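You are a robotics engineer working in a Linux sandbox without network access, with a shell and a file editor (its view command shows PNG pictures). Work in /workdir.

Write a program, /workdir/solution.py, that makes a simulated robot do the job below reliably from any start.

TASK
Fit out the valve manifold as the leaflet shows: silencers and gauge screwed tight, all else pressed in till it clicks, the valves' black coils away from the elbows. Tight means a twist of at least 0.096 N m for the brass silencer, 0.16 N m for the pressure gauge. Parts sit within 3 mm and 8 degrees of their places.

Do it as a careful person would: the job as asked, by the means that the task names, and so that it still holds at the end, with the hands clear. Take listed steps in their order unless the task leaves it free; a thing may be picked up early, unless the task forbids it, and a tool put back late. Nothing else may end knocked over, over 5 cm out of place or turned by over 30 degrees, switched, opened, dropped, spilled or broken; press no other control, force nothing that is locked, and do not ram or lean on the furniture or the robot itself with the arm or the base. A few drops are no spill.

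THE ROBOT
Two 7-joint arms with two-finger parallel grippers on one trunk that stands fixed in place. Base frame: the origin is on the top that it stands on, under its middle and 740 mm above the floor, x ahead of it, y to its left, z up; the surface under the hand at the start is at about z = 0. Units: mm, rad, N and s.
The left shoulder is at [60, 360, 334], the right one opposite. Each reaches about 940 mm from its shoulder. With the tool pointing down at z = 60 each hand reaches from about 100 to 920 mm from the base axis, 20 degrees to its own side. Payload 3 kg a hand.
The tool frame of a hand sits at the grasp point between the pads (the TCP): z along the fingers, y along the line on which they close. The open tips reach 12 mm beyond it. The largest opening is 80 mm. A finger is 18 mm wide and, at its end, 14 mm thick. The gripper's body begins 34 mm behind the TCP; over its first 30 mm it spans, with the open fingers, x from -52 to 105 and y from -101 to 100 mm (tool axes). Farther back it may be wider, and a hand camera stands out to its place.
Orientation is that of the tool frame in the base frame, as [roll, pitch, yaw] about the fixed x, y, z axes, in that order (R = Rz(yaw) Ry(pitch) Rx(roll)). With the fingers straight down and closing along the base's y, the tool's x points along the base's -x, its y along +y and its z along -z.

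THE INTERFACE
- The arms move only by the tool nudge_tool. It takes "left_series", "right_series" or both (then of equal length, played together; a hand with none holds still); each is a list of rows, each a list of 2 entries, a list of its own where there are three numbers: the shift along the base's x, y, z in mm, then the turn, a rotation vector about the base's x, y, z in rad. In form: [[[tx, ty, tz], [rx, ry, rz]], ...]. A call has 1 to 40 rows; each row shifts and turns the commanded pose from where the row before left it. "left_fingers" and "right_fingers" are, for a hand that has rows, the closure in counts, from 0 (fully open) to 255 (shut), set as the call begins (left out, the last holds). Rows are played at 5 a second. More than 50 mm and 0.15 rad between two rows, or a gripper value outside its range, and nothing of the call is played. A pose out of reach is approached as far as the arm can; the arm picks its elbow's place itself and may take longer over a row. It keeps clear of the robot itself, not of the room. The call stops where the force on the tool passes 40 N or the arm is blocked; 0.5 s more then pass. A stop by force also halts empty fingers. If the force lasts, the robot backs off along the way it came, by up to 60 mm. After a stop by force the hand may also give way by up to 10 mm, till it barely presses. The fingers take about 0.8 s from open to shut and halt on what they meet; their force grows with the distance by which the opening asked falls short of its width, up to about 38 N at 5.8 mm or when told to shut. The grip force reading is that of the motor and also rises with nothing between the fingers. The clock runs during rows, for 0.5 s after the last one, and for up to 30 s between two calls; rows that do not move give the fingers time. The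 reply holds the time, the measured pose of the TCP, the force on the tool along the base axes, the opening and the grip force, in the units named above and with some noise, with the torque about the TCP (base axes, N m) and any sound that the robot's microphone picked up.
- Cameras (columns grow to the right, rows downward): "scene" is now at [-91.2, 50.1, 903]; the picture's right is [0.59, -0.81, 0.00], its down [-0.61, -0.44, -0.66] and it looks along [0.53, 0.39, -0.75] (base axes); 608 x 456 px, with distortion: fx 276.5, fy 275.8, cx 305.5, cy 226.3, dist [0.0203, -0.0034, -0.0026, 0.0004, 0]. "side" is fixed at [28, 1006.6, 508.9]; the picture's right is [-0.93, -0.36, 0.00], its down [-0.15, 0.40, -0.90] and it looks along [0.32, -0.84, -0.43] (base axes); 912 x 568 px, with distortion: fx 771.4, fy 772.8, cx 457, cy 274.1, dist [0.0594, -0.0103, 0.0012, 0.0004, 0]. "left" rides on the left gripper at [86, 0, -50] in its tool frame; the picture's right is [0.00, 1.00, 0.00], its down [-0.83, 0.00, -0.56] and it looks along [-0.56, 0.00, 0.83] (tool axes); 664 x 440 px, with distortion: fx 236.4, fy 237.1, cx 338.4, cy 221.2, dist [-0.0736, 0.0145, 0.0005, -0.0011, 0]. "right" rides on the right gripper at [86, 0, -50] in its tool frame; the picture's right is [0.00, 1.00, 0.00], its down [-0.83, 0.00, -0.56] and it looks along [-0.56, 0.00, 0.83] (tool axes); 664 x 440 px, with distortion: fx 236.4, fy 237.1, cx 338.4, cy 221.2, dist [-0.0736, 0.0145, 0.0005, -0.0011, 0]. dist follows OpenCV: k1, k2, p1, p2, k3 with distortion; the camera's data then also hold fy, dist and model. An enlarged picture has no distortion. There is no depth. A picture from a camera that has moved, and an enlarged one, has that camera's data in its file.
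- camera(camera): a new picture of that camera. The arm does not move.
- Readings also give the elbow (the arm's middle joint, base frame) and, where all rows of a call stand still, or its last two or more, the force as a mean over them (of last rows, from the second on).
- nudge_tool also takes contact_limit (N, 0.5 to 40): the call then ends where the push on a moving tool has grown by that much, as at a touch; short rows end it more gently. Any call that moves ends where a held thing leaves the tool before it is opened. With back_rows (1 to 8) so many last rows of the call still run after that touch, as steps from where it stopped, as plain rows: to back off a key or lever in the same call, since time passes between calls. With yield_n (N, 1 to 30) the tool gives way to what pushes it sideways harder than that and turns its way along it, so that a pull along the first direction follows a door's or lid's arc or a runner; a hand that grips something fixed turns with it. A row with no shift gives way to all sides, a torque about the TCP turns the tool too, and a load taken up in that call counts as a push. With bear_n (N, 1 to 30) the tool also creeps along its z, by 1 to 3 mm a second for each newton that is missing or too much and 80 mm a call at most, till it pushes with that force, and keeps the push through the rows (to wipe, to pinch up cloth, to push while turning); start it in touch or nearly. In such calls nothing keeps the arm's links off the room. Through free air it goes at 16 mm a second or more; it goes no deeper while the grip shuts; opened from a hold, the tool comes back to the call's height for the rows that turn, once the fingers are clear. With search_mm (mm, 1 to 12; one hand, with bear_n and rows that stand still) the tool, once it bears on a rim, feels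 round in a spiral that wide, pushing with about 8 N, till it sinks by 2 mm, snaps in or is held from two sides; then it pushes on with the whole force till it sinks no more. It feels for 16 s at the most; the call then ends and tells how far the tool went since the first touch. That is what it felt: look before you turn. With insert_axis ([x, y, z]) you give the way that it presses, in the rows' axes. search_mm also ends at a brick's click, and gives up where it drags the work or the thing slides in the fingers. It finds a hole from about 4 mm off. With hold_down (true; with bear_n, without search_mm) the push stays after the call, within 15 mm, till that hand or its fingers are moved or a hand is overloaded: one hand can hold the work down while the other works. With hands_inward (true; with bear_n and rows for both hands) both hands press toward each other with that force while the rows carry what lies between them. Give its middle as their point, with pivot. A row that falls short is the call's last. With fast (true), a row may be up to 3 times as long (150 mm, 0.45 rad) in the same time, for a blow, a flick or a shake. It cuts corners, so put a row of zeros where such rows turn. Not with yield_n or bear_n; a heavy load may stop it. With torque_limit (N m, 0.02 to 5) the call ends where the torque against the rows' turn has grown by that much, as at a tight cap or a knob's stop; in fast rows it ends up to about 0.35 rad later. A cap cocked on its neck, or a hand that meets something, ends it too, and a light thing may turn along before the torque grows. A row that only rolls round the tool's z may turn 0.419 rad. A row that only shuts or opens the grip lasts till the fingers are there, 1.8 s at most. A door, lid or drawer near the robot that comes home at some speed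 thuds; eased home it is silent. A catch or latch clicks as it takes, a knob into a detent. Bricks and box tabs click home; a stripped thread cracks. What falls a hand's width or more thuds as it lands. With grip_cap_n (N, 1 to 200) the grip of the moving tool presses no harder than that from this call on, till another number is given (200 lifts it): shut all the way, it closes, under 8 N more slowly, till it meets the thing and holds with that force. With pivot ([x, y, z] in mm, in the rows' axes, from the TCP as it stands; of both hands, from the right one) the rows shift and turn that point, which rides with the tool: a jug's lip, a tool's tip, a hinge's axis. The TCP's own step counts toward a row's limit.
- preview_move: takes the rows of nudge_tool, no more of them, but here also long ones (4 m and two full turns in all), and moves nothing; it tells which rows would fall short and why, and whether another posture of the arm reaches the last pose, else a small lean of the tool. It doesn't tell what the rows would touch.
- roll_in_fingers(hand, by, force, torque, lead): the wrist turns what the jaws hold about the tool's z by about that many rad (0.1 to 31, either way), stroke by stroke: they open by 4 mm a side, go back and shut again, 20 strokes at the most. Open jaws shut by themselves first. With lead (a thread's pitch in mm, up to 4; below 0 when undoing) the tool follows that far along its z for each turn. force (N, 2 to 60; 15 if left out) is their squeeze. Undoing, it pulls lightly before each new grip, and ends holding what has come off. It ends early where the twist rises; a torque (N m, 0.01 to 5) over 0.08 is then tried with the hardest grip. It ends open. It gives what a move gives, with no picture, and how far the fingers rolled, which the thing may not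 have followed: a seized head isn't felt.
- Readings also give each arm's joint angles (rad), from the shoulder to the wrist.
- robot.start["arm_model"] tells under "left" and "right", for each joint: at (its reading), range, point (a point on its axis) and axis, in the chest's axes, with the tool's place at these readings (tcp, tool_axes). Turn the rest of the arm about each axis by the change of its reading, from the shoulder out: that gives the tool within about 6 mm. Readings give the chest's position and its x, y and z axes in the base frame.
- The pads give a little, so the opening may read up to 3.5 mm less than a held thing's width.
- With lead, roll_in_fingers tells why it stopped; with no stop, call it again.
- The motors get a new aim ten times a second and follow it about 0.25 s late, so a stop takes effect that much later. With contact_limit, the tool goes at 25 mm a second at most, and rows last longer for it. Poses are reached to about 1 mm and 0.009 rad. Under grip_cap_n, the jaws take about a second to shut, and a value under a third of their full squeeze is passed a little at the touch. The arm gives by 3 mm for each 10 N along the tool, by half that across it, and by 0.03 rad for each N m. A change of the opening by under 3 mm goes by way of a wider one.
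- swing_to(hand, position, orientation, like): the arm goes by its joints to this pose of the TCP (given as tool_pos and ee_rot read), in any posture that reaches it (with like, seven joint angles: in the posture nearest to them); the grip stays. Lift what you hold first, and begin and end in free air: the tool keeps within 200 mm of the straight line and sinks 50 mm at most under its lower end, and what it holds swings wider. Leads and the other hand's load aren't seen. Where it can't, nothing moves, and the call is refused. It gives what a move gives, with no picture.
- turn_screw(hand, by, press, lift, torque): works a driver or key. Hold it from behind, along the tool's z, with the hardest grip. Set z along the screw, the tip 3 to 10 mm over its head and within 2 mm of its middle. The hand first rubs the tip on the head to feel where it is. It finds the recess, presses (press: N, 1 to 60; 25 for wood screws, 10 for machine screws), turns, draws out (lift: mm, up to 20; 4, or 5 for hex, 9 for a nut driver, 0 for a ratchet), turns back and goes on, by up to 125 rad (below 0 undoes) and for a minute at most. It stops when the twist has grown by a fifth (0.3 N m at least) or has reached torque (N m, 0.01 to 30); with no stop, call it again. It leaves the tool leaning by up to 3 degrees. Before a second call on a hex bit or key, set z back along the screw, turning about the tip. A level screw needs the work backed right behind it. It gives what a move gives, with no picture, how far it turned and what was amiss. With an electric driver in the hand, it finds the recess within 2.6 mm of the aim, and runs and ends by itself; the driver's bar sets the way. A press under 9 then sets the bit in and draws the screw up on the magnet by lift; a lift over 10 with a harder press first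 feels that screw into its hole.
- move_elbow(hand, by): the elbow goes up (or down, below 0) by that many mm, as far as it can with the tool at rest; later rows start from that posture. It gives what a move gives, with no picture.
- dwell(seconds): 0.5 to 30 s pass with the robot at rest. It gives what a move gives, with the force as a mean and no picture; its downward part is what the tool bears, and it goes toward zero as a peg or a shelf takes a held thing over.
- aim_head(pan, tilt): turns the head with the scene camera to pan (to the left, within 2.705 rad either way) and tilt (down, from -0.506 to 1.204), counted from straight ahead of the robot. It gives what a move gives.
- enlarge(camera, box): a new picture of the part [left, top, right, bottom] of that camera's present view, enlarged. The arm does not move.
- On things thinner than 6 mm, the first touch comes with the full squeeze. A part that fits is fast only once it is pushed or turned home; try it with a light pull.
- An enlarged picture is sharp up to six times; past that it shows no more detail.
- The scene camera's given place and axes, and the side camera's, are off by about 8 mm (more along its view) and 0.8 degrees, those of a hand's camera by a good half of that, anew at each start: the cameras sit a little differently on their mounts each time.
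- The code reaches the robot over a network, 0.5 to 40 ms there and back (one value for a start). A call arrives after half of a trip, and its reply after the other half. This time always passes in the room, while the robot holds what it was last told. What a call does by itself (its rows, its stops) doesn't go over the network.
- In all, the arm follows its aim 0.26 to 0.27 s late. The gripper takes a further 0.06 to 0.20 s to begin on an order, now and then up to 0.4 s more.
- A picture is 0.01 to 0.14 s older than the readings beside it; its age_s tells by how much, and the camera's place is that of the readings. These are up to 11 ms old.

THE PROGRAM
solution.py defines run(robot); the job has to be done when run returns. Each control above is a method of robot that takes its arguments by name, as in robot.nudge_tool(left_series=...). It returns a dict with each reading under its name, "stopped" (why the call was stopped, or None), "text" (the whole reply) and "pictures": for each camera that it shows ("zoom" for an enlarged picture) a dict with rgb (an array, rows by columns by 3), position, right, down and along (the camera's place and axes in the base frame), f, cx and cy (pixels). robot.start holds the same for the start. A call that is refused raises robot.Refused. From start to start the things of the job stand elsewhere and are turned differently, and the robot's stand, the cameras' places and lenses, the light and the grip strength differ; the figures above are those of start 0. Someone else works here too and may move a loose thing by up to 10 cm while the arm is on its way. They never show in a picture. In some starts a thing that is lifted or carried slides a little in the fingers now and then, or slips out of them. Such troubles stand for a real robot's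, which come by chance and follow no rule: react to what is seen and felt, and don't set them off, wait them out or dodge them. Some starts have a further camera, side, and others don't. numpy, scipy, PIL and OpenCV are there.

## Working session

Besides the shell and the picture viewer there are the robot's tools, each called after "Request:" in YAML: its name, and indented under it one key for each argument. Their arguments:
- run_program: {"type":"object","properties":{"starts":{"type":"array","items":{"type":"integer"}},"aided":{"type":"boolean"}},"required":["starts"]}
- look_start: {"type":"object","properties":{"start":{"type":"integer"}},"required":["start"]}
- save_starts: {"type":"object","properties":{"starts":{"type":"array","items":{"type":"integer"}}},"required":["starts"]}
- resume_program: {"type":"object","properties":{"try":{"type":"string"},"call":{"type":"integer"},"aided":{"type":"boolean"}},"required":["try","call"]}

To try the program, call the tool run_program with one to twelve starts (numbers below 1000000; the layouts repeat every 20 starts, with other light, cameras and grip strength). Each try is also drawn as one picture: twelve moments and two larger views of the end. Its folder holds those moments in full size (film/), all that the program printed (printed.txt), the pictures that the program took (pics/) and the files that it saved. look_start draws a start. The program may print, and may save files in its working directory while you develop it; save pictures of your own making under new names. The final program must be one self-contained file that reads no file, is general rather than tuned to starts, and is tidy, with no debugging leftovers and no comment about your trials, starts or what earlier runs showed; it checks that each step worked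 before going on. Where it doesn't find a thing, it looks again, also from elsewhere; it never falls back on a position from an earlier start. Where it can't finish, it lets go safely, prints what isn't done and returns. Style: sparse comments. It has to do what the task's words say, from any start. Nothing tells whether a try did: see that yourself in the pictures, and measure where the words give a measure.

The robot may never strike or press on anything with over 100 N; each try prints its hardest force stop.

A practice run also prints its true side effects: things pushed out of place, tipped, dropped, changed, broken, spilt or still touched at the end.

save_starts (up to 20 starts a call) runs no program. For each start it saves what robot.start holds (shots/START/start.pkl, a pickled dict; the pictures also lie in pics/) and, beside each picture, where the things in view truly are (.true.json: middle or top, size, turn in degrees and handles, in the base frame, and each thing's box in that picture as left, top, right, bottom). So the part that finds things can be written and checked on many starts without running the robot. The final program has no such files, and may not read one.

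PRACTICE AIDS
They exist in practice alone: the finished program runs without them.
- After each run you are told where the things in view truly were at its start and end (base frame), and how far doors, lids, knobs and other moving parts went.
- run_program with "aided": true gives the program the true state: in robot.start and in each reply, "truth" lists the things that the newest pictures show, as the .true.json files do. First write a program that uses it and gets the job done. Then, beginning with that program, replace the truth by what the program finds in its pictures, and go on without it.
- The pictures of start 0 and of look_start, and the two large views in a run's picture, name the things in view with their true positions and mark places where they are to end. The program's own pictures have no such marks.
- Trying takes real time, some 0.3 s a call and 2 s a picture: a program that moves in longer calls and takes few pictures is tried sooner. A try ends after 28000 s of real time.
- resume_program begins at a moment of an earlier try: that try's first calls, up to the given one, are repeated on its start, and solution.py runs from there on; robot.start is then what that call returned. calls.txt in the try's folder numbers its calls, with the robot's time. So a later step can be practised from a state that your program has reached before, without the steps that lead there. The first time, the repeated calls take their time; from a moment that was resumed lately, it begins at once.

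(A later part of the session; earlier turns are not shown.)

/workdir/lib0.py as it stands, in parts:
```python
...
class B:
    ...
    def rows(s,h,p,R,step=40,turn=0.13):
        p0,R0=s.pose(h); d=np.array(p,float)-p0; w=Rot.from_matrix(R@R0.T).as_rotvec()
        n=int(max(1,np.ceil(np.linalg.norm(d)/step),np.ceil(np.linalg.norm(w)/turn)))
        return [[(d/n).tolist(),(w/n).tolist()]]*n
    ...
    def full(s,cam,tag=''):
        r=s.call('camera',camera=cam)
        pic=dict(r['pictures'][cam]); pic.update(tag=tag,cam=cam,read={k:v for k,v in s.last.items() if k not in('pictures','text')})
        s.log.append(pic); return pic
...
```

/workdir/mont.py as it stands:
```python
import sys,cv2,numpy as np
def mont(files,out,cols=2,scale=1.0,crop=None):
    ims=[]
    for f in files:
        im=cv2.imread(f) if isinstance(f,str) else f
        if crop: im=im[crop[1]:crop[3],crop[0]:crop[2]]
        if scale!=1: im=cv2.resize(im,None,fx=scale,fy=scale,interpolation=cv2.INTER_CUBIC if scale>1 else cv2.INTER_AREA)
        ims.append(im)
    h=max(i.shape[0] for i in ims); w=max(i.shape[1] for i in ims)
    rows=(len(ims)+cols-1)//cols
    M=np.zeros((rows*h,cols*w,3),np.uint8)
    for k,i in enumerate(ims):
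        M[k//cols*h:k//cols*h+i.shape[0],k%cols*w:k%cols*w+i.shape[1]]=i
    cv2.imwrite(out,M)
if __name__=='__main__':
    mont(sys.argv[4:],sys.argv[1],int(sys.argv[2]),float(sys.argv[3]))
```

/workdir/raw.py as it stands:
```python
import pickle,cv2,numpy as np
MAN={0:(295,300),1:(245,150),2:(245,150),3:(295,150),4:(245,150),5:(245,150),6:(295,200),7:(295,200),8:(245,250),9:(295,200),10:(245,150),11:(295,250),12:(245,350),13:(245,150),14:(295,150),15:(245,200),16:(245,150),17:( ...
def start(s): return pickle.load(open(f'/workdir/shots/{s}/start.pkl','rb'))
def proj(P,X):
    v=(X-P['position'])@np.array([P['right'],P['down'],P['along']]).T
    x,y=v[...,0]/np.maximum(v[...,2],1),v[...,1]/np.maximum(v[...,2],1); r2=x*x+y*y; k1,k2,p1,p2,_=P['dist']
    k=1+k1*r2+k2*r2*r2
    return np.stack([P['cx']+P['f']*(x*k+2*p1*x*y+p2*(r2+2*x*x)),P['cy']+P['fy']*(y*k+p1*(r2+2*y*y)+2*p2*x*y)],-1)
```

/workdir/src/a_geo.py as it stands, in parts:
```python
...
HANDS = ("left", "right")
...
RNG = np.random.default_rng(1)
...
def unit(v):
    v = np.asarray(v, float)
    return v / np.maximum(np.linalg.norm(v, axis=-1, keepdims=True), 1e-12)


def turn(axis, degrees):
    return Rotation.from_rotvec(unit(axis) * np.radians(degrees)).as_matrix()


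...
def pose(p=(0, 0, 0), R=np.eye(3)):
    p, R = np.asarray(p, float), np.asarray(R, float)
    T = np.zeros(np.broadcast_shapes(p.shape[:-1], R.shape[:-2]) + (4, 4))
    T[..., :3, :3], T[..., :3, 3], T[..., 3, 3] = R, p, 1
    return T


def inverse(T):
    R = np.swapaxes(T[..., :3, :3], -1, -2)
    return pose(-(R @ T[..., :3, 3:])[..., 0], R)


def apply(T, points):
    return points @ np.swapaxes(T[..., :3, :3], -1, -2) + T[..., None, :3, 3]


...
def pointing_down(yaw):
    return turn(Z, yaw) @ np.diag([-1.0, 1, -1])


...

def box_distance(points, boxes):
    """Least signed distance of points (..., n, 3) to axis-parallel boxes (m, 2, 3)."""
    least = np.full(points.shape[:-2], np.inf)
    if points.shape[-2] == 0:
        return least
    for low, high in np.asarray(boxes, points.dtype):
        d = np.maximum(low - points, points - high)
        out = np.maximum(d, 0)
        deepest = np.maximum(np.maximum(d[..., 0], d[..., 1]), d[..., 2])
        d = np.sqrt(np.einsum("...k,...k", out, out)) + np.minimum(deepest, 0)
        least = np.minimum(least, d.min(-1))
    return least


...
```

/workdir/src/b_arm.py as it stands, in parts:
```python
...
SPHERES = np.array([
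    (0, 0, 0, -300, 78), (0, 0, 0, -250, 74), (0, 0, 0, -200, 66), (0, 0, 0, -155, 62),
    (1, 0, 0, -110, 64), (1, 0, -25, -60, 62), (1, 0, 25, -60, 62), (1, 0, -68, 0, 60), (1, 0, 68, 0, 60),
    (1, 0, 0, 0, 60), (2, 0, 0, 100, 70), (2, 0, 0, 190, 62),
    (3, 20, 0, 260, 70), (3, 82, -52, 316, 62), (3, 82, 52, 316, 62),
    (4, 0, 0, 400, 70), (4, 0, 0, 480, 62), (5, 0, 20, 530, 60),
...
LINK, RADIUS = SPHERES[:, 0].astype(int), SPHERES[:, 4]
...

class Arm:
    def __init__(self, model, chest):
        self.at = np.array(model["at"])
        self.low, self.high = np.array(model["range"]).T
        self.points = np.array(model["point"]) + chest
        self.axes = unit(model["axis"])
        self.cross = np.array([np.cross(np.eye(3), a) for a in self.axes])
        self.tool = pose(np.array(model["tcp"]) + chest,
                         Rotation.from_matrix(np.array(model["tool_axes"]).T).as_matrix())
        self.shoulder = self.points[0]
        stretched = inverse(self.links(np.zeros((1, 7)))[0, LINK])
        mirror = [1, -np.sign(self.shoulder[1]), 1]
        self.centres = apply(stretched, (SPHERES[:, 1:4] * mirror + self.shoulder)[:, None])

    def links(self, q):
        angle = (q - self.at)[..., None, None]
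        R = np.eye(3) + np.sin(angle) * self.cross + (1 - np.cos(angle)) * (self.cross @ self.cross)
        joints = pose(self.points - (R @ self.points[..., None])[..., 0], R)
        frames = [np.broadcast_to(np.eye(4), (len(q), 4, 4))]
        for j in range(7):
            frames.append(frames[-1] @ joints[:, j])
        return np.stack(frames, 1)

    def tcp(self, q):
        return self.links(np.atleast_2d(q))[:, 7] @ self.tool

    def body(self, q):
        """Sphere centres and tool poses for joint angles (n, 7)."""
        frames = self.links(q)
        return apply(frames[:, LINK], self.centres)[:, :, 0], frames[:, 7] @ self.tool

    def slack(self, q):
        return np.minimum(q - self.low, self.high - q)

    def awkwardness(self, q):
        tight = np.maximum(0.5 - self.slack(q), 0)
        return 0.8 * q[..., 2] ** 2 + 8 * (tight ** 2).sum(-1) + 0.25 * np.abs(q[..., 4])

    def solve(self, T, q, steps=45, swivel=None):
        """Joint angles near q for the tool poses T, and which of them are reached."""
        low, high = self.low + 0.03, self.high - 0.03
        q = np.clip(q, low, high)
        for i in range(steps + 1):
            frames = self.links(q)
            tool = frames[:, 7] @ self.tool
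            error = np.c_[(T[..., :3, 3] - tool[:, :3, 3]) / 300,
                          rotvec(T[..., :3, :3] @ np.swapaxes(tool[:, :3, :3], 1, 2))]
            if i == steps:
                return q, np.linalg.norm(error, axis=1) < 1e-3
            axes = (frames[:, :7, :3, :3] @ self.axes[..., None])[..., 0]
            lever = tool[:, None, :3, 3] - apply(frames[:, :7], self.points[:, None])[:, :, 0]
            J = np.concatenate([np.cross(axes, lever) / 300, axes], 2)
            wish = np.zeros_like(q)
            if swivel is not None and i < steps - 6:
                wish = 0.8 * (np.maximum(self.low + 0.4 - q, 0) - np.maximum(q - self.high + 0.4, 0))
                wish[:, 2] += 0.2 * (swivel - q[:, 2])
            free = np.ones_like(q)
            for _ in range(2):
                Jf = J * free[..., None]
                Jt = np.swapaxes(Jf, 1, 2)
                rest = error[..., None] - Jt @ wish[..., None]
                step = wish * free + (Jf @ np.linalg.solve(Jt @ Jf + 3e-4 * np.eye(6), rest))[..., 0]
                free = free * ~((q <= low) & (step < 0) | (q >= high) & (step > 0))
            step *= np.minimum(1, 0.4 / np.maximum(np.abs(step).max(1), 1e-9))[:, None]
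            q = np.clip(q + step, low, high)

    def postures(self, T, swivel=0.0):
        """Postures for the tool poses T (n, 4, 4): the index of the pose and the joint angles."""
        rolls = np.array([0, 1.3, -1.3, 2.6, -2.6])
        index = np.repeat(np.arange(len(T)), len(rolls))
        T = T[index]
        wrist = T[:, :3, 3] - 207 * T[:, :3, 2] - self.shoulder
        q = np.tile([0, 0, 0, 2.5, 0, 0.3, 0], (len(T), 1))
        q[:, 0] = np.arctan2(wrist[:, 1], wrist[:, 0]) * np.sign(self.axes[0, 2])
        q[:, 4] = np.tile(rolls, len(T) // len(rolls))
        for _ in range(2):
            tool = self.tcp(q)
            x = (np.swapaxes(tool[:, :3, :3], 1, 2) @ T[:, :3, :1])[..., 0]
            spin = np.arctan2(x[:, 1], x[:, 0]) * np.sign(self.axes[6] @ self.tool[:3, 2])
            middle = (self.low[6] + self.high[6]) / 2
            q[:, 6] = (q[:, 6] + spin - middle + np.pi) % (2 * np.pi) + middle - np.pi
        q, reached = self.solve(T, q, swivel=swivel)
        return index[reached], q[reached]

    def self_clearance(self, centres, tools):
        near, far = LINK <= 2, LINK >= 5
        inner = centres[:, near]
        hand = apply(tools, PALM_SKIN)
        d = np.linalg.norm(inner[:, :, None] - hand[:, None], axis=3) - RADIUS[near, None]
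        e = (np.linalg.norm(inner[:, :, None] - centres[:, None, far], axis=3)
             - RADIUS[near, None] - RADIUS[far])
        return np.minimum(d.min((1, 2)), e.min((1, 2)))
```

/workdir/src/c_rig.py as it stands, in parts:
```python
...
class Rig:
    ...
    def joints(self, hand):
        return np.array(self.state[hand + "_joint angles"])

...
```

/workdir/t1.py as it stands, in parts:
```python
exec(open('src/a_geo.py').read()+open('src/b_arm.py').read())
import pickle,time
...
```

```bash
cd /workdir; python3 - <<'E'
s=open('src/b_arm.py').read()
a=s.index('class Arm:')
s=s[:a]+'''class Arm:
    """Seven joints: the first three meet in the shoulder, the fifth and sixth in the wrist."""

    def __init__(self, model, chest):
        self.at = np.array(model["at"])
        self.low, self.high = np.array(model["range"]).T
        self.points = np.array(model["point"]) + chest
        self.axes = unit(model["axis"])
        self.tool = pose(np.array(model["tcp"]) + chest,
                         Rotation.from_matrix(np.array(model["tool_axes"]).T).as_matrix())
        self.shoulder, self.wrist = (
            self.points[j] + self.axes[j] * ((self.points[j + 1] - self.points[j]) @ self.axes[j]) for j in (0, 4))
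        stretched = inverse(self.links(np.zeros((1, 7)))[0, LINK])
        mirror = [1, -np.sign(self.shoulder[1]), 1]
        self.centres = apply(stretched, (SPHERES[:, 1:4] * mirror + self.shoulder)[:, None])

    def joint(self, j, change):
        cross, change = np.cross(np.eye(3), self.axes[j]), change[:, None, None]
        R = np.eye(3) + np.sin(change) * cross + (1 - np.cos(change)) * (cross @ cross)
        return pose(self.points[j] - R @ self.points[j], R)

    def links(self, q):
        frames = [np.broadcast_to(np.eye(4), (len(q), 4, 4))]
        for j in range(7):
            frames.append(frames[-1] @ self.joint(j, q[:, j] - self.at[j]))
        return np.stack(frames, 1)

    def tcp(self, q):
        return self.links(np.atleast_2d(q))[:, 7] @ self.tool

    def body(self, q):
        """Sphere centres and tool poses for joint angles (n, 7)."""
        frames = self.links(q)
        return apply(frames[:, LINK], self.centres)[:, :, 0], frames[:, 7] @ self.tool

    def slack(self, q):
        return np.minimum(q - self.low, self.high - q)

    def awkwardness(self, q):
        tight = np.maximum(0.45 - self.slack(q), 0)
        straight = np.maximum(0.9 - q[..., 3], 0)
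        return 0.8 * q[..., 2] ** 2 + 10 * ((tight ** 2).sum(-1) + straight ** 2) + 0.25 * np.abs(q[..., 4])

    def solve(self, T, last):
        """All postures for tool poses T with the last joint's angles: the pose's index and the joints."""
        def moved(U, point):
            return apply(U, point[None])[:, 0]

        forearm = T @ inverse(self.tool) @ self.joint(6, self.at[6] - last)
        upper, lower = np.cross(self.axes[3], [self.shoulder, self.wrist] - self.points[3])
        span = ((moved(forearm, self.wrist) - self.shoulder) ** 2).sum(1)
        cosine = (upper @ upper + lower @ lower - span) / 2 / np.linalg.norm(upper) / np.linalg.norm(lower)
        index = np.flatnonzero(np.abs(cosine) < 1)
        folded = angle_about(self.axes[3], lower, upper)
        elbow = folded - np.sign(folded) * np.arccos(cosine[index])
        k, q5, q6 = two_turns(self.axes[4], self.axes[5], moved(inverse(forearm[index]), self.shoulder) - self.wrist,
                              moved(self.joint(3, -elbow), self.shoulder) - self.wrist)
        index, rest = index[k], np.c_[elbow[k], q5, q6]
        R = (forearm[index] @ inverse(self.joint(3, elbow[k]) @ self.joint(4, q5) @ self.joint(5, q6)))[:, :3, :3]
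        k, q1, q2 = two_turns(self.axes[0], self.axes[1], np.tile(self.axes[2], (len(R), 1)), R @ self.axes[2])
        left = np.swapaxes((self.joint(0, q1) @ self.joint(1, q2))[:, :3, :3], 1, 2) @ R[k]
        q3 = angle_about(self.axes[2], self.axes[1], left @ self.axes[1])
        q = np.c_[q1, q2, q3, rest[k], last[index[k]] - self.at[6]] + self.at
        start = (self.low + self.high) / 2 - np.pi
        q = (q - start) % (2 * np.pi) + start
        good = self.slack(q).min(1) > 0.05
        return index[k][good], q[good]

    def postures(self, T):
        last = np.linspace(self.low[6] + 0.1, self.high[6] - 0.1, 56)
        index, q = self.solve(np.repeat(T, len(last), 0), np.tile(last, len(T)))
        return index // len(last), q

    def follow(self, T, q):
        """For tool poses T, the postures nearest to the postures q; NaN where there is none."""
        changes = np.linspace(-0.3, 0.3, 7)
        index, found = self.solve(np.repeat(T, len(changes), 0), (q[:, 6:] + changes).ravel())
        index //= len(changes)
        way = np.linalg.norm(found - q[index], axis=1)
        order = np.argsort(-way)
        order = order[way[order] < 1.2]
        nearest = np.full(q.shape, np.nan)
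        nearest[index[order]] = found[order]
        return nearest

'''+s[s.index('    def self_clearance'):]
open('src/b_arm.py','w').write(s)
s=open('src/a_geo.py').read()
s=s.replace('''def box_distance''','''def angle_about(axis, a, b):
    return np.arctan2(np.cross(a, b) @ axis, (a * b).sum(-1) - (a @ axis) * (b @ axis))


def two_turns(u, v, a, b):
    """The angles about u and, before that, about v, square to it, that take each a to b; with their rows."""
    square = (a * a).sum(1) - (b @ u) ** 2 - (a @ v) ** 2
    k = np.flatnonzero(square > 0)
    side = np.r_[np.sqrt(square[k]), -np.sqrt(square[k])]
    k = np.r_[k, k]
    between = np.c_[b[k] @ u, a[k] @ v, side] @ [u, v, np.cross(u, v)]
    return k, angle_about(u, between, b[k]), angle_about(v, a[k], between)


def box_distance''')
open('src/a_geo.py','w').write(s)
E
cat > t9.py <<'E'
from load import *
from raw import start
for s in(1,12,7):
  st=start(s); arms={h:Arm(st['arm_model'][h],np.array(st['chest position'])) for h in HANDS}
  for h,A in arms.items():
    q=A.low+0.1+RNG.random((300,7))*(A.high-A.low-0.2); q[:,3]=np.maximum(q[:,3],0.6); T=A.tcp(q); i,f=A.solve(T,q[:,6])
    e=np.linalg.norm(A.tcp(f)[:,:3,3]-T[i,:3,3],axis=1); print(h,len(set(i)),len(i),e.max().round(2),(np.abs(f-q[i]).max(1)<0.05).sum())
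L=arms['left']; t0=time.time()
for p in([224,459,57],[276,459,57],[224,359,57],[276,359,57],[224,309,57],[326,409,57],[216,341,46],[216,413,46],[264,413,56],[264,341,40]):
    az=np.degrees(np.arctan2(p[1]-360,p[0]-60)); o=[]
    for pitch,yaw in((0,180),(0,140),(0,90),(0,0),(0,220),(15,180),(-15,180)):
        T=pose(p,pointing_down(yaw+az*(p[2]>56))@turn(Y,pitch)); i,q=L.postures(T[None])
        if len(q):
            g=L.self_clearance(*L.body(q)); k=(L.awkwardness(q)+np.maximum(30-g,0)).argmin(); o.append(f'{g[k]:.0f},{L.slack(q[k]).min():.2f},{q[k,2]:.1f},{q[k,4]:.1f}')
        else: o.append('--')
    print(p,' | '.join(o))
print(time.time()-t0)
E
python3 t9.py
```

```text
left 299 822 0.1 302
right 298 784 0.14 297
left 298 789 0.14 299
right 295 811 0.08 299
left 297 796 0.13 297
right 298 780 0.08 297
[224, 459, 57] 66,0.17,0.6,2.5 | 52,0.17,0.5,2.5 | 15,0.17,-0.6,-2.5 | 3,0.16,0.6,2.5 | 52,0.17,0.6,2.5 | -- | 80,0.10,-0.8,-2.5
[276, 459, 57] 98,0.31,-0.6,-2.5 | 94,0.31,-0.6,-2.5 | 61,0.31,0.6,2.5 | 48,0.31,0.6,2.5 | 94,0.31,-0.6,-2.5 | 25,0.05,0.7,-2.8 | 126,0.05,-0.5,-2.8
[224, 359, 57] 38,0.08,-0.5,-2.5 | 29,0.08,-0.5,-2.5 | -12,0.08,0.5,2.5 | -24,0.08,0.5,2.5 | 29,0.09,0.5,2.5 | -- | 53,0.16,-0.8,-2.5
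[276, 359, 57] 90,0.24,0.6,2.5 | 74,0.24,0.6,2.5 | 40,0.24,-0.6,-2.5 | 27,0.23,0.6,2.4 | 74,0.24,0.6,2.5 | -11,0.05,-1.0,2.8 | 104,0.06,0.7,2.6
[224, 309, 57] 45,0.10,-0.5,-2.5 | 35,0.10,-0.5,-2.5 | -4,0.10,0.5,2.5 | -17,0.11,0.5,2.5 | 35,0.10,-0.5,-2.5 | -- | 61,0.14,-0.8,-2.5
[326, 409, 57] 144,0.27,0.6,2.5 | 125,0.27,0.6,2.5 | 94,0.27,-0.6,-2.5 | 81,0.27,0.6,2.5 | 125,0.27,0.6,2.5 | 48,0.22,0.7,-2.5 | 79,0.10,-0.0,0.0
[216, 341, 46] 29,0.07,-0.1,-2.5 | 30,0.07,-0.1,-2.5 | -21,0.06,-0.1,-2.5 | -34,0.06,0.1,2.5 | 11,0.07,-0.1,-2.5 | -- | 43,0.20,-0.7,-2.5
[216, 413, 46] 35,0.08,0.2,2.5 | 4,0.08,-0.2,-2.5 | -8,0.09,0.2,2.5 | -20,0.08,0.2,2.4 | 35,0.08,0.2,2.5 | -- | 48,0.20,0.6,2.5
[264, 413, 56] 76,0.22,-0.6,-2.5 | 52,0.22,-0.6,-2.5 | 35,0.22,0.6,2.5 | 22,0.23,0.6,2.5 | 77,0.22,-0.6,-2.5 | 41,0.05,0.1,2.8 | 96,0.08,0.6,2.6
[264, 341, 40] 77,0.21,-0.3,-2.5 | 69,0.21,-0.3,-2.5 | 28,0.21,0.3,2.4 | 13,0.21,0.3,2.5 | 54,0.21,-0.3,-2.5 | -7,0.08,0.8,-2.8 | 90,0.12,-0.6,-2.5
1.0259039402008057
```

```bash
cd /workdir && ls && wc -l src/*.py
```

```text
cal0.py
cal1.py
cal2.py
cal3.py
cal4.py
cal5.py
cal6.py
cal7.py
cal8.py
cal9.py
devlib.py
dump.py
kin.py
kin0.py
lib0.py
load.py
m006.pkl
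m1.py
m2.py
m2h.py
m3.py
m4.py
m5.py
m6.py
m7.py
m8.py
mont.py
pics
raw.py
runs
shape.py
shape2.py
shots
solution.py
src
start0
t1.py
t2.py
t3.py
t4.py
t5.py
t6.py
t7.py
t8.py
t9.py
v
  120 src/a_geo.py
  130 src/b_arm.py
  236 src/c_rig.py
   94 src/d_things.py
   89 src/e_cal.py
  669 total
```

```bash
cd /workdir && cat src/a_geo.py src/b_arm.py
```

```text
"""Fits out the valve manifold in the leaflet's order.

The hand cameras are calibrated on the manifold's holes and the parts are found by fitting solid
models to the pictures. A part that lies is set upright by passing it from hand to hand.
"""
import functools
import itertools

import cv2
import numpy as np
from scipy import ndimage
from scipy.optimize import least_squares
from scipy.sparse.csgraph import dijkstra
from scipy.spatial import ConvexHull, cKDTree
from scipy.spatial.transform import Rotation

HANDS = ("left", "right")
OTHER = {"left": "right", "right": "left"}
X, Y, Z = np.eye(3)
RNG = np.random.default_rng(1)


class Trouble(Exception):
    """A step did not work; the caller may try again."""


# ---------------------------------------------------------------- geometry

def unit(v):
    v = np.asarray(v, float)
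    return v / np.maximum(np.linalg.norm(v, axis=-1, keepdims=True), 1e-12)


def turn(axis, degrees):
    return Rotation.from_rotvec(unit(axis) * np.radians(degrees)).as_matrix()


def rotvec(R):
    return Rotation.from_matrix(R).as_rotvec()


def pose(p=(0, 0, 0), R=np.eye(3)):
    p, R = np.asarray(p, float), np.asarray(R, float)
    T = np.zeros(np.broadcast_shapes(p.shape[:-1], R.shape[:-2]) + (4, 4))
    T[..., :3, :3], T[..., :3, 3], T[..., 3, 3] = R, p, 1
    return T


def inverse(T):
    R = np.swapaxes(T[..., :3, :3], -1, -2)
    return pose(-(R @ T[..., :3, 3:])[..., 0], R)


def apply(T, points):
    return points @ np.swapaxes(T[..., :3, :3], -1, -2) + T[..., None, :3, 3]


def shifted(T, by):
    return pose(T[..., :3, 3] + by, T[..., :3, :3])


def stepped(T, step):
    """T shifted by step[:3] and turned about its own origin by step[3:], both in base axes."""
    return pose(T[:3, 3] + step[..., :3], Rotation.from_rotvec(step[..., 3:]).as_matrix() @ T[:3, :3])


def difference(A, B):
    return np.r_[B[:3, 3] - A[:3, 3], rotvec(B[:3, :3] @ A[:3, :3].T)]


def gap(A, B):
    """Distance in mm and angle in degrees between two poses."""
    d = difference(A, B)
    return np.linalg.norm(d[:3]), np.degrees(np.linalg.norm(d[3:]))


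def pointing_down(yaw):
    return turn(Z, yaw) @ np.diag([-1.0, 1, -1])


def direction(azimuth, tilt):
    return turn(Z, azimuth) @ turn(Y, tilt) @ Z


def angle_about(axis, a, b):
    return np.arctan2(np.cross(a, b) @ axis, (a * b).sum(-1) - (a @ axis) * (b @ axis))


def two_turns(u, v, a, b):
    """The angles about u and, before that, about v, square to it, that take each a to b; with their rows."""
    square = (a * a).sum(1) - (b @ u) ** 2 - (a @ v) ** 2
    k = np.flatnonzero(square > 0)
    side = np.r_[np.sqrt(square[k]), -np.sqrt(square[k])]
    k = np.r_[k, k]
    between = np.c_[b[k] @ u, a[k] @ v, side] @ [u, v, np.cross(u, v)]
    return k, angle_about(u, between, b[k]), angle_about(v, a[k], between)


def box_distance(points, boxes):
    """Least signed distance of points (..., n, 3) to axis-parallel boxes (m, 2, 3)."""
    least = np.full(points.shape[:-2], np.inf)
    if points.shape[-2] == 0:
        return least
    for low, high in np.asarray(boxes, points.dtype):
        d = np.maximum(low - points, points - high)
        out = np.maximum(d, 0)
        deepest = np.maximum(np.maximum(d[..., 0], d[..., 1]), d[..., 2])
        d = np.sqrt(np.einsum("...k,...k", out, out)) + np.minimum(deepest, 0)
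        least = np.minimum(least, d.min(-1))
    return least


def box_skin(boxes, spacing):
    skins = []
    for low, high in np.asarray(boxes, float):
        axes = [np.linspace(a, b, int(np.ceil((b - a) / spacing)) + 1) for a, b in zip(low, high)]
        grid = np.stack(np.meshgrid(*axes), -1).reshape(-1, 3)
        skins.append(grid[((grid == low) | (grid == high)).any(1)])
    return np.vstack(skins)


# ---------------------------------------------------------------- the robot's own shape and reach

CAMERA = pose([86, 0, -50], np.array([[0, 1, 0], [-0.8269, 0, -0.5624], [-0.5624, 0, 0.8269]]).T)
PALM = np.array([[[-21, -97, -60], [21, 97, -34]],
                 [[-14, -103, -100], [14, 103, -38]],
                 [[-29, -92, -105], [29, 92, -60]],
                 [[-53, -18, -85], [-20, 18, -43]],
                 [[67, -17, -92], [117, 17, -44]],
                 [[20, -10, -112], [86, 10, -60]],
                 [[-45, -45, -165], [45, 45, -105]],
                 [[-36, -92, -148], [36, 90, -105]]], float)
PALM_SKIN = box_skin(PALM, 25)

# Spheres that cover the right arm with all joints at zero: link, centre from the shoulder, radius.
SPHERES = np.array([
    (0, 0, 0, -300, 78), (0, 0, 0, -250, 74), (0, 0, 0, -200, 66), (0, 0, 0, -155, 62),
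    (1, 0, 0, -110, 64), (1, 0, -25, -60, 62), (1, 0, 25, -60, 62), (1, 0, -68, 0, 60), (1, 0, 68, 0, 60),
    (1, 0, 0, 0, 60), (2, 0, 0, 100, 70), (2, 0, 0, 190, 62),
    (3, 20, 0, 260, 70), (3, 82, -52, 316, 62), (3, 82, 52, 316, 62),
    (4, 0, 0, 400, 70), (4, 0, 0, 480, 62), (5, 0, 20, 530, 60),
    (5, 0, 75, 580, 45), (5, 0, 80, 640, 42), (5, 0, 70, 700, 56),
    (6, 0, 0, 700, 54), (6, -45, 0, 700, 50), (6, -88, 0, 655, 48), (6, -88, 0, 720, 48)], float)
LINK, RADIUS = SPHERES[:, 0].astype(int), SPHERES[:, 4]


def fingers(opening):
    h = opening / 2
    one = np.array([[[-9, h, -6], [9, h + 14.5, 12]],
                    [[-10.7, h + 8, -14], [10.7, h + 22, -6]],
                    [[-10.7, h + 9, -34], [10.7, h + 27, -14]]])
    other = one.copy()
    other[:, :, 1] = -one[:, ::-1, 1]
    return np.vstack([one, other])


class Arm:
    """Seven joints: the first three meet in the shoulder, the fifth and sixth in the wrist."""

    def __init__(self, model, chest):
        self.at = np.array(model["at"])
        self.low, self.high = np.array(model["range"]).T
        self.points = np.array(model["point"]) + chest
        self.axes = unit(model["axis"])
        self.tool = pose(np.array(model["tcp"]) + chest,
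                         Rotation.from_matrix(np.array(model["tool_axes"]).T).as_matrix())
        self.shoulder, self.wrist = (
            self.points[j] + self.axes[j] * ((self.points[j + 1] - self.points[j]) @ self.axes[j]) for j in (0, 4))
        stretched = inverse(self.links(np.zeros((1, 7)))[0, LINK])
        mirror = [1, -np.sign(self.shoulder[1]), 1]
        self.centres = apply(stretched, (SPHERES[:, 1:4] * mirror + self.shoulder)[:, None])

    def joint(self, j, change):
        cross, change = np.cross(np.eye(3), self.axes[j]), change[:, None, None]
        R = np.eye(3) + np.sin(change) * cross + (1 - np.cos(change)) * (cross @ cross)
        return pose(self.points[j] - R @ self.points[j], R)

    def links(self, q):
        frames = [np.broadcast_to(np.eye(4), (len(q), 4, 4))]
        for j in range(7):
            frames.append(frames[-1] @ self.joint(j, q[:, j] - self.at[j]))
        return np.stack(frames, 1)

    def tcp(self, q):
        return self.links(np.atleast_2d(q))[:, 7] @ self.tool

    def body(self, q):
        """Sphere centres and tool poses for joint angles (n, 7)."""
        frames = self.links(q)
        return apply(frames[:, LINK], self.centres)[:, :, 0], frames[:, 7] @ self.tool

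    def slack(self, q):
        return np.minimum(q - self.low, self.high - q)

    def awkwardness(self, q):
        tight = np.maximum(0.45 - self.slack(q), 0)
        straight = np.maximum(0.9 - q[..., 3], 0)
        return 0.8 * q[..., 2] ** 2 + 10 * ((tight ** 2).sum(-1) + straight ** 2) + 0.25 * np.abs(q[..., 4])

    def solve(self, T, last):
        """All postures for tool poses T with the last joint's angles: the pose's index and the joints."""
        def moved(U, point):
            return apply(U, point[None])[:, 0]

        forearm = T @ inverse(self.tool) @ self.joint(6, self.at[6] - last)
        upper, lower = np.cross(self.axes[3], [self.shoulder, self.wrist] - self.points[3])
        span = ((moved(forearm, self.wrist) - self.shoulder) ** 2).sum(1)
        cosine = (upper @ upper + lower @ lower - span) / 2 / np.linalg.norm(upper) / np.linalg.norm(lower)
        index = np.flatnonzero(np.abs(cosine) < 1)
        folded = angle_about(self.axes[3], lower, upper)
        elbow = folded - np.sign(folded) * np.arccos(cosine[index])
        k, q5, q6 = two_turns(self.axes[4], self.axes[5], moved(inverse(forearm[index]), self.shoulder) - self.wrist,
                              moved(self.joint(3, -elbow), self.shoulder) - self.wrist)
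        index, rest = index[k], np.c_[elbow[k], q5, q6]
        R = (forearm[index] @ inverse(self.joint(3, elbow[k]) @ self.joint(4, q5) @ self.joint(5, q6)))[:, :3, :3]
        k, q1, q2 = two_turns(self.axes[0], self.axes[1], np.tile(self.axes[2], (len(R), 1)), R @ self.axes[2])
        left = np.swapaxes((self.joint(0, q1) @ self.joint(1, q2))[:, :3, :3], 1, 2) @ R[k]
        q3 = angle_about(self.axes[2], self.axes[1], left @ self.axes[1])
        q = np.c_[q1, q2, q3, rest[k], last[index[k]] - self.at[6]] + self.at
        start = (self.low + self.high) / 2 - np.pi
        q = (q - start) % (2 * np.pi) + start
        good = self.slack(q).min(1) > 0.05
        return index[k][good], q[good]

    def postures(self, T):
        last = np.linspace(self.low[6] + 0.1, self.high[6] - 0.1, 56)
        index, q = self.solve(np.repeat(T, len(last), 0), np.tile(last, len(T)))
        return index // len(last), q

    def follow(self, T, q):
        """For tool poses T, the postures nearest to the postures q; NaN where there is none."""
        changes = np.linspace(-0.3, 0.3, 7)
        index, found = self.solve(np.repeat(T, len(changes), 0), (q[:, 6:] + changes).ravel())
        index //= len(changes)
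        way = np.linalg.norm(found - q[index], axis=1)
        order = np.argsort(-way)
        order = order[way[order] < 1.2]
        nearest = np.full(q.shape, np.nan)
        nearest[index[order]] = found[order]
        return nearest

    def self_clearance(self, centres, tools):
        near, far = LINK <= 2, LINK >= 5
        inner = centres[:, near]
        hand = apply(tools, PALM_SKIN)
        d = np.linalg.norm(inner[:, :, None] - hand[:, None], axis=3) - RADIUS[near, None]
        e = (np.linalg.norm(inner[:, :, None] - centres[:, None, far], axis=3)
             - RADIUS[near, None] - RADIUS[far])
        return np.minimum(d.min((1, 2)), e.min((1, 2)))
```

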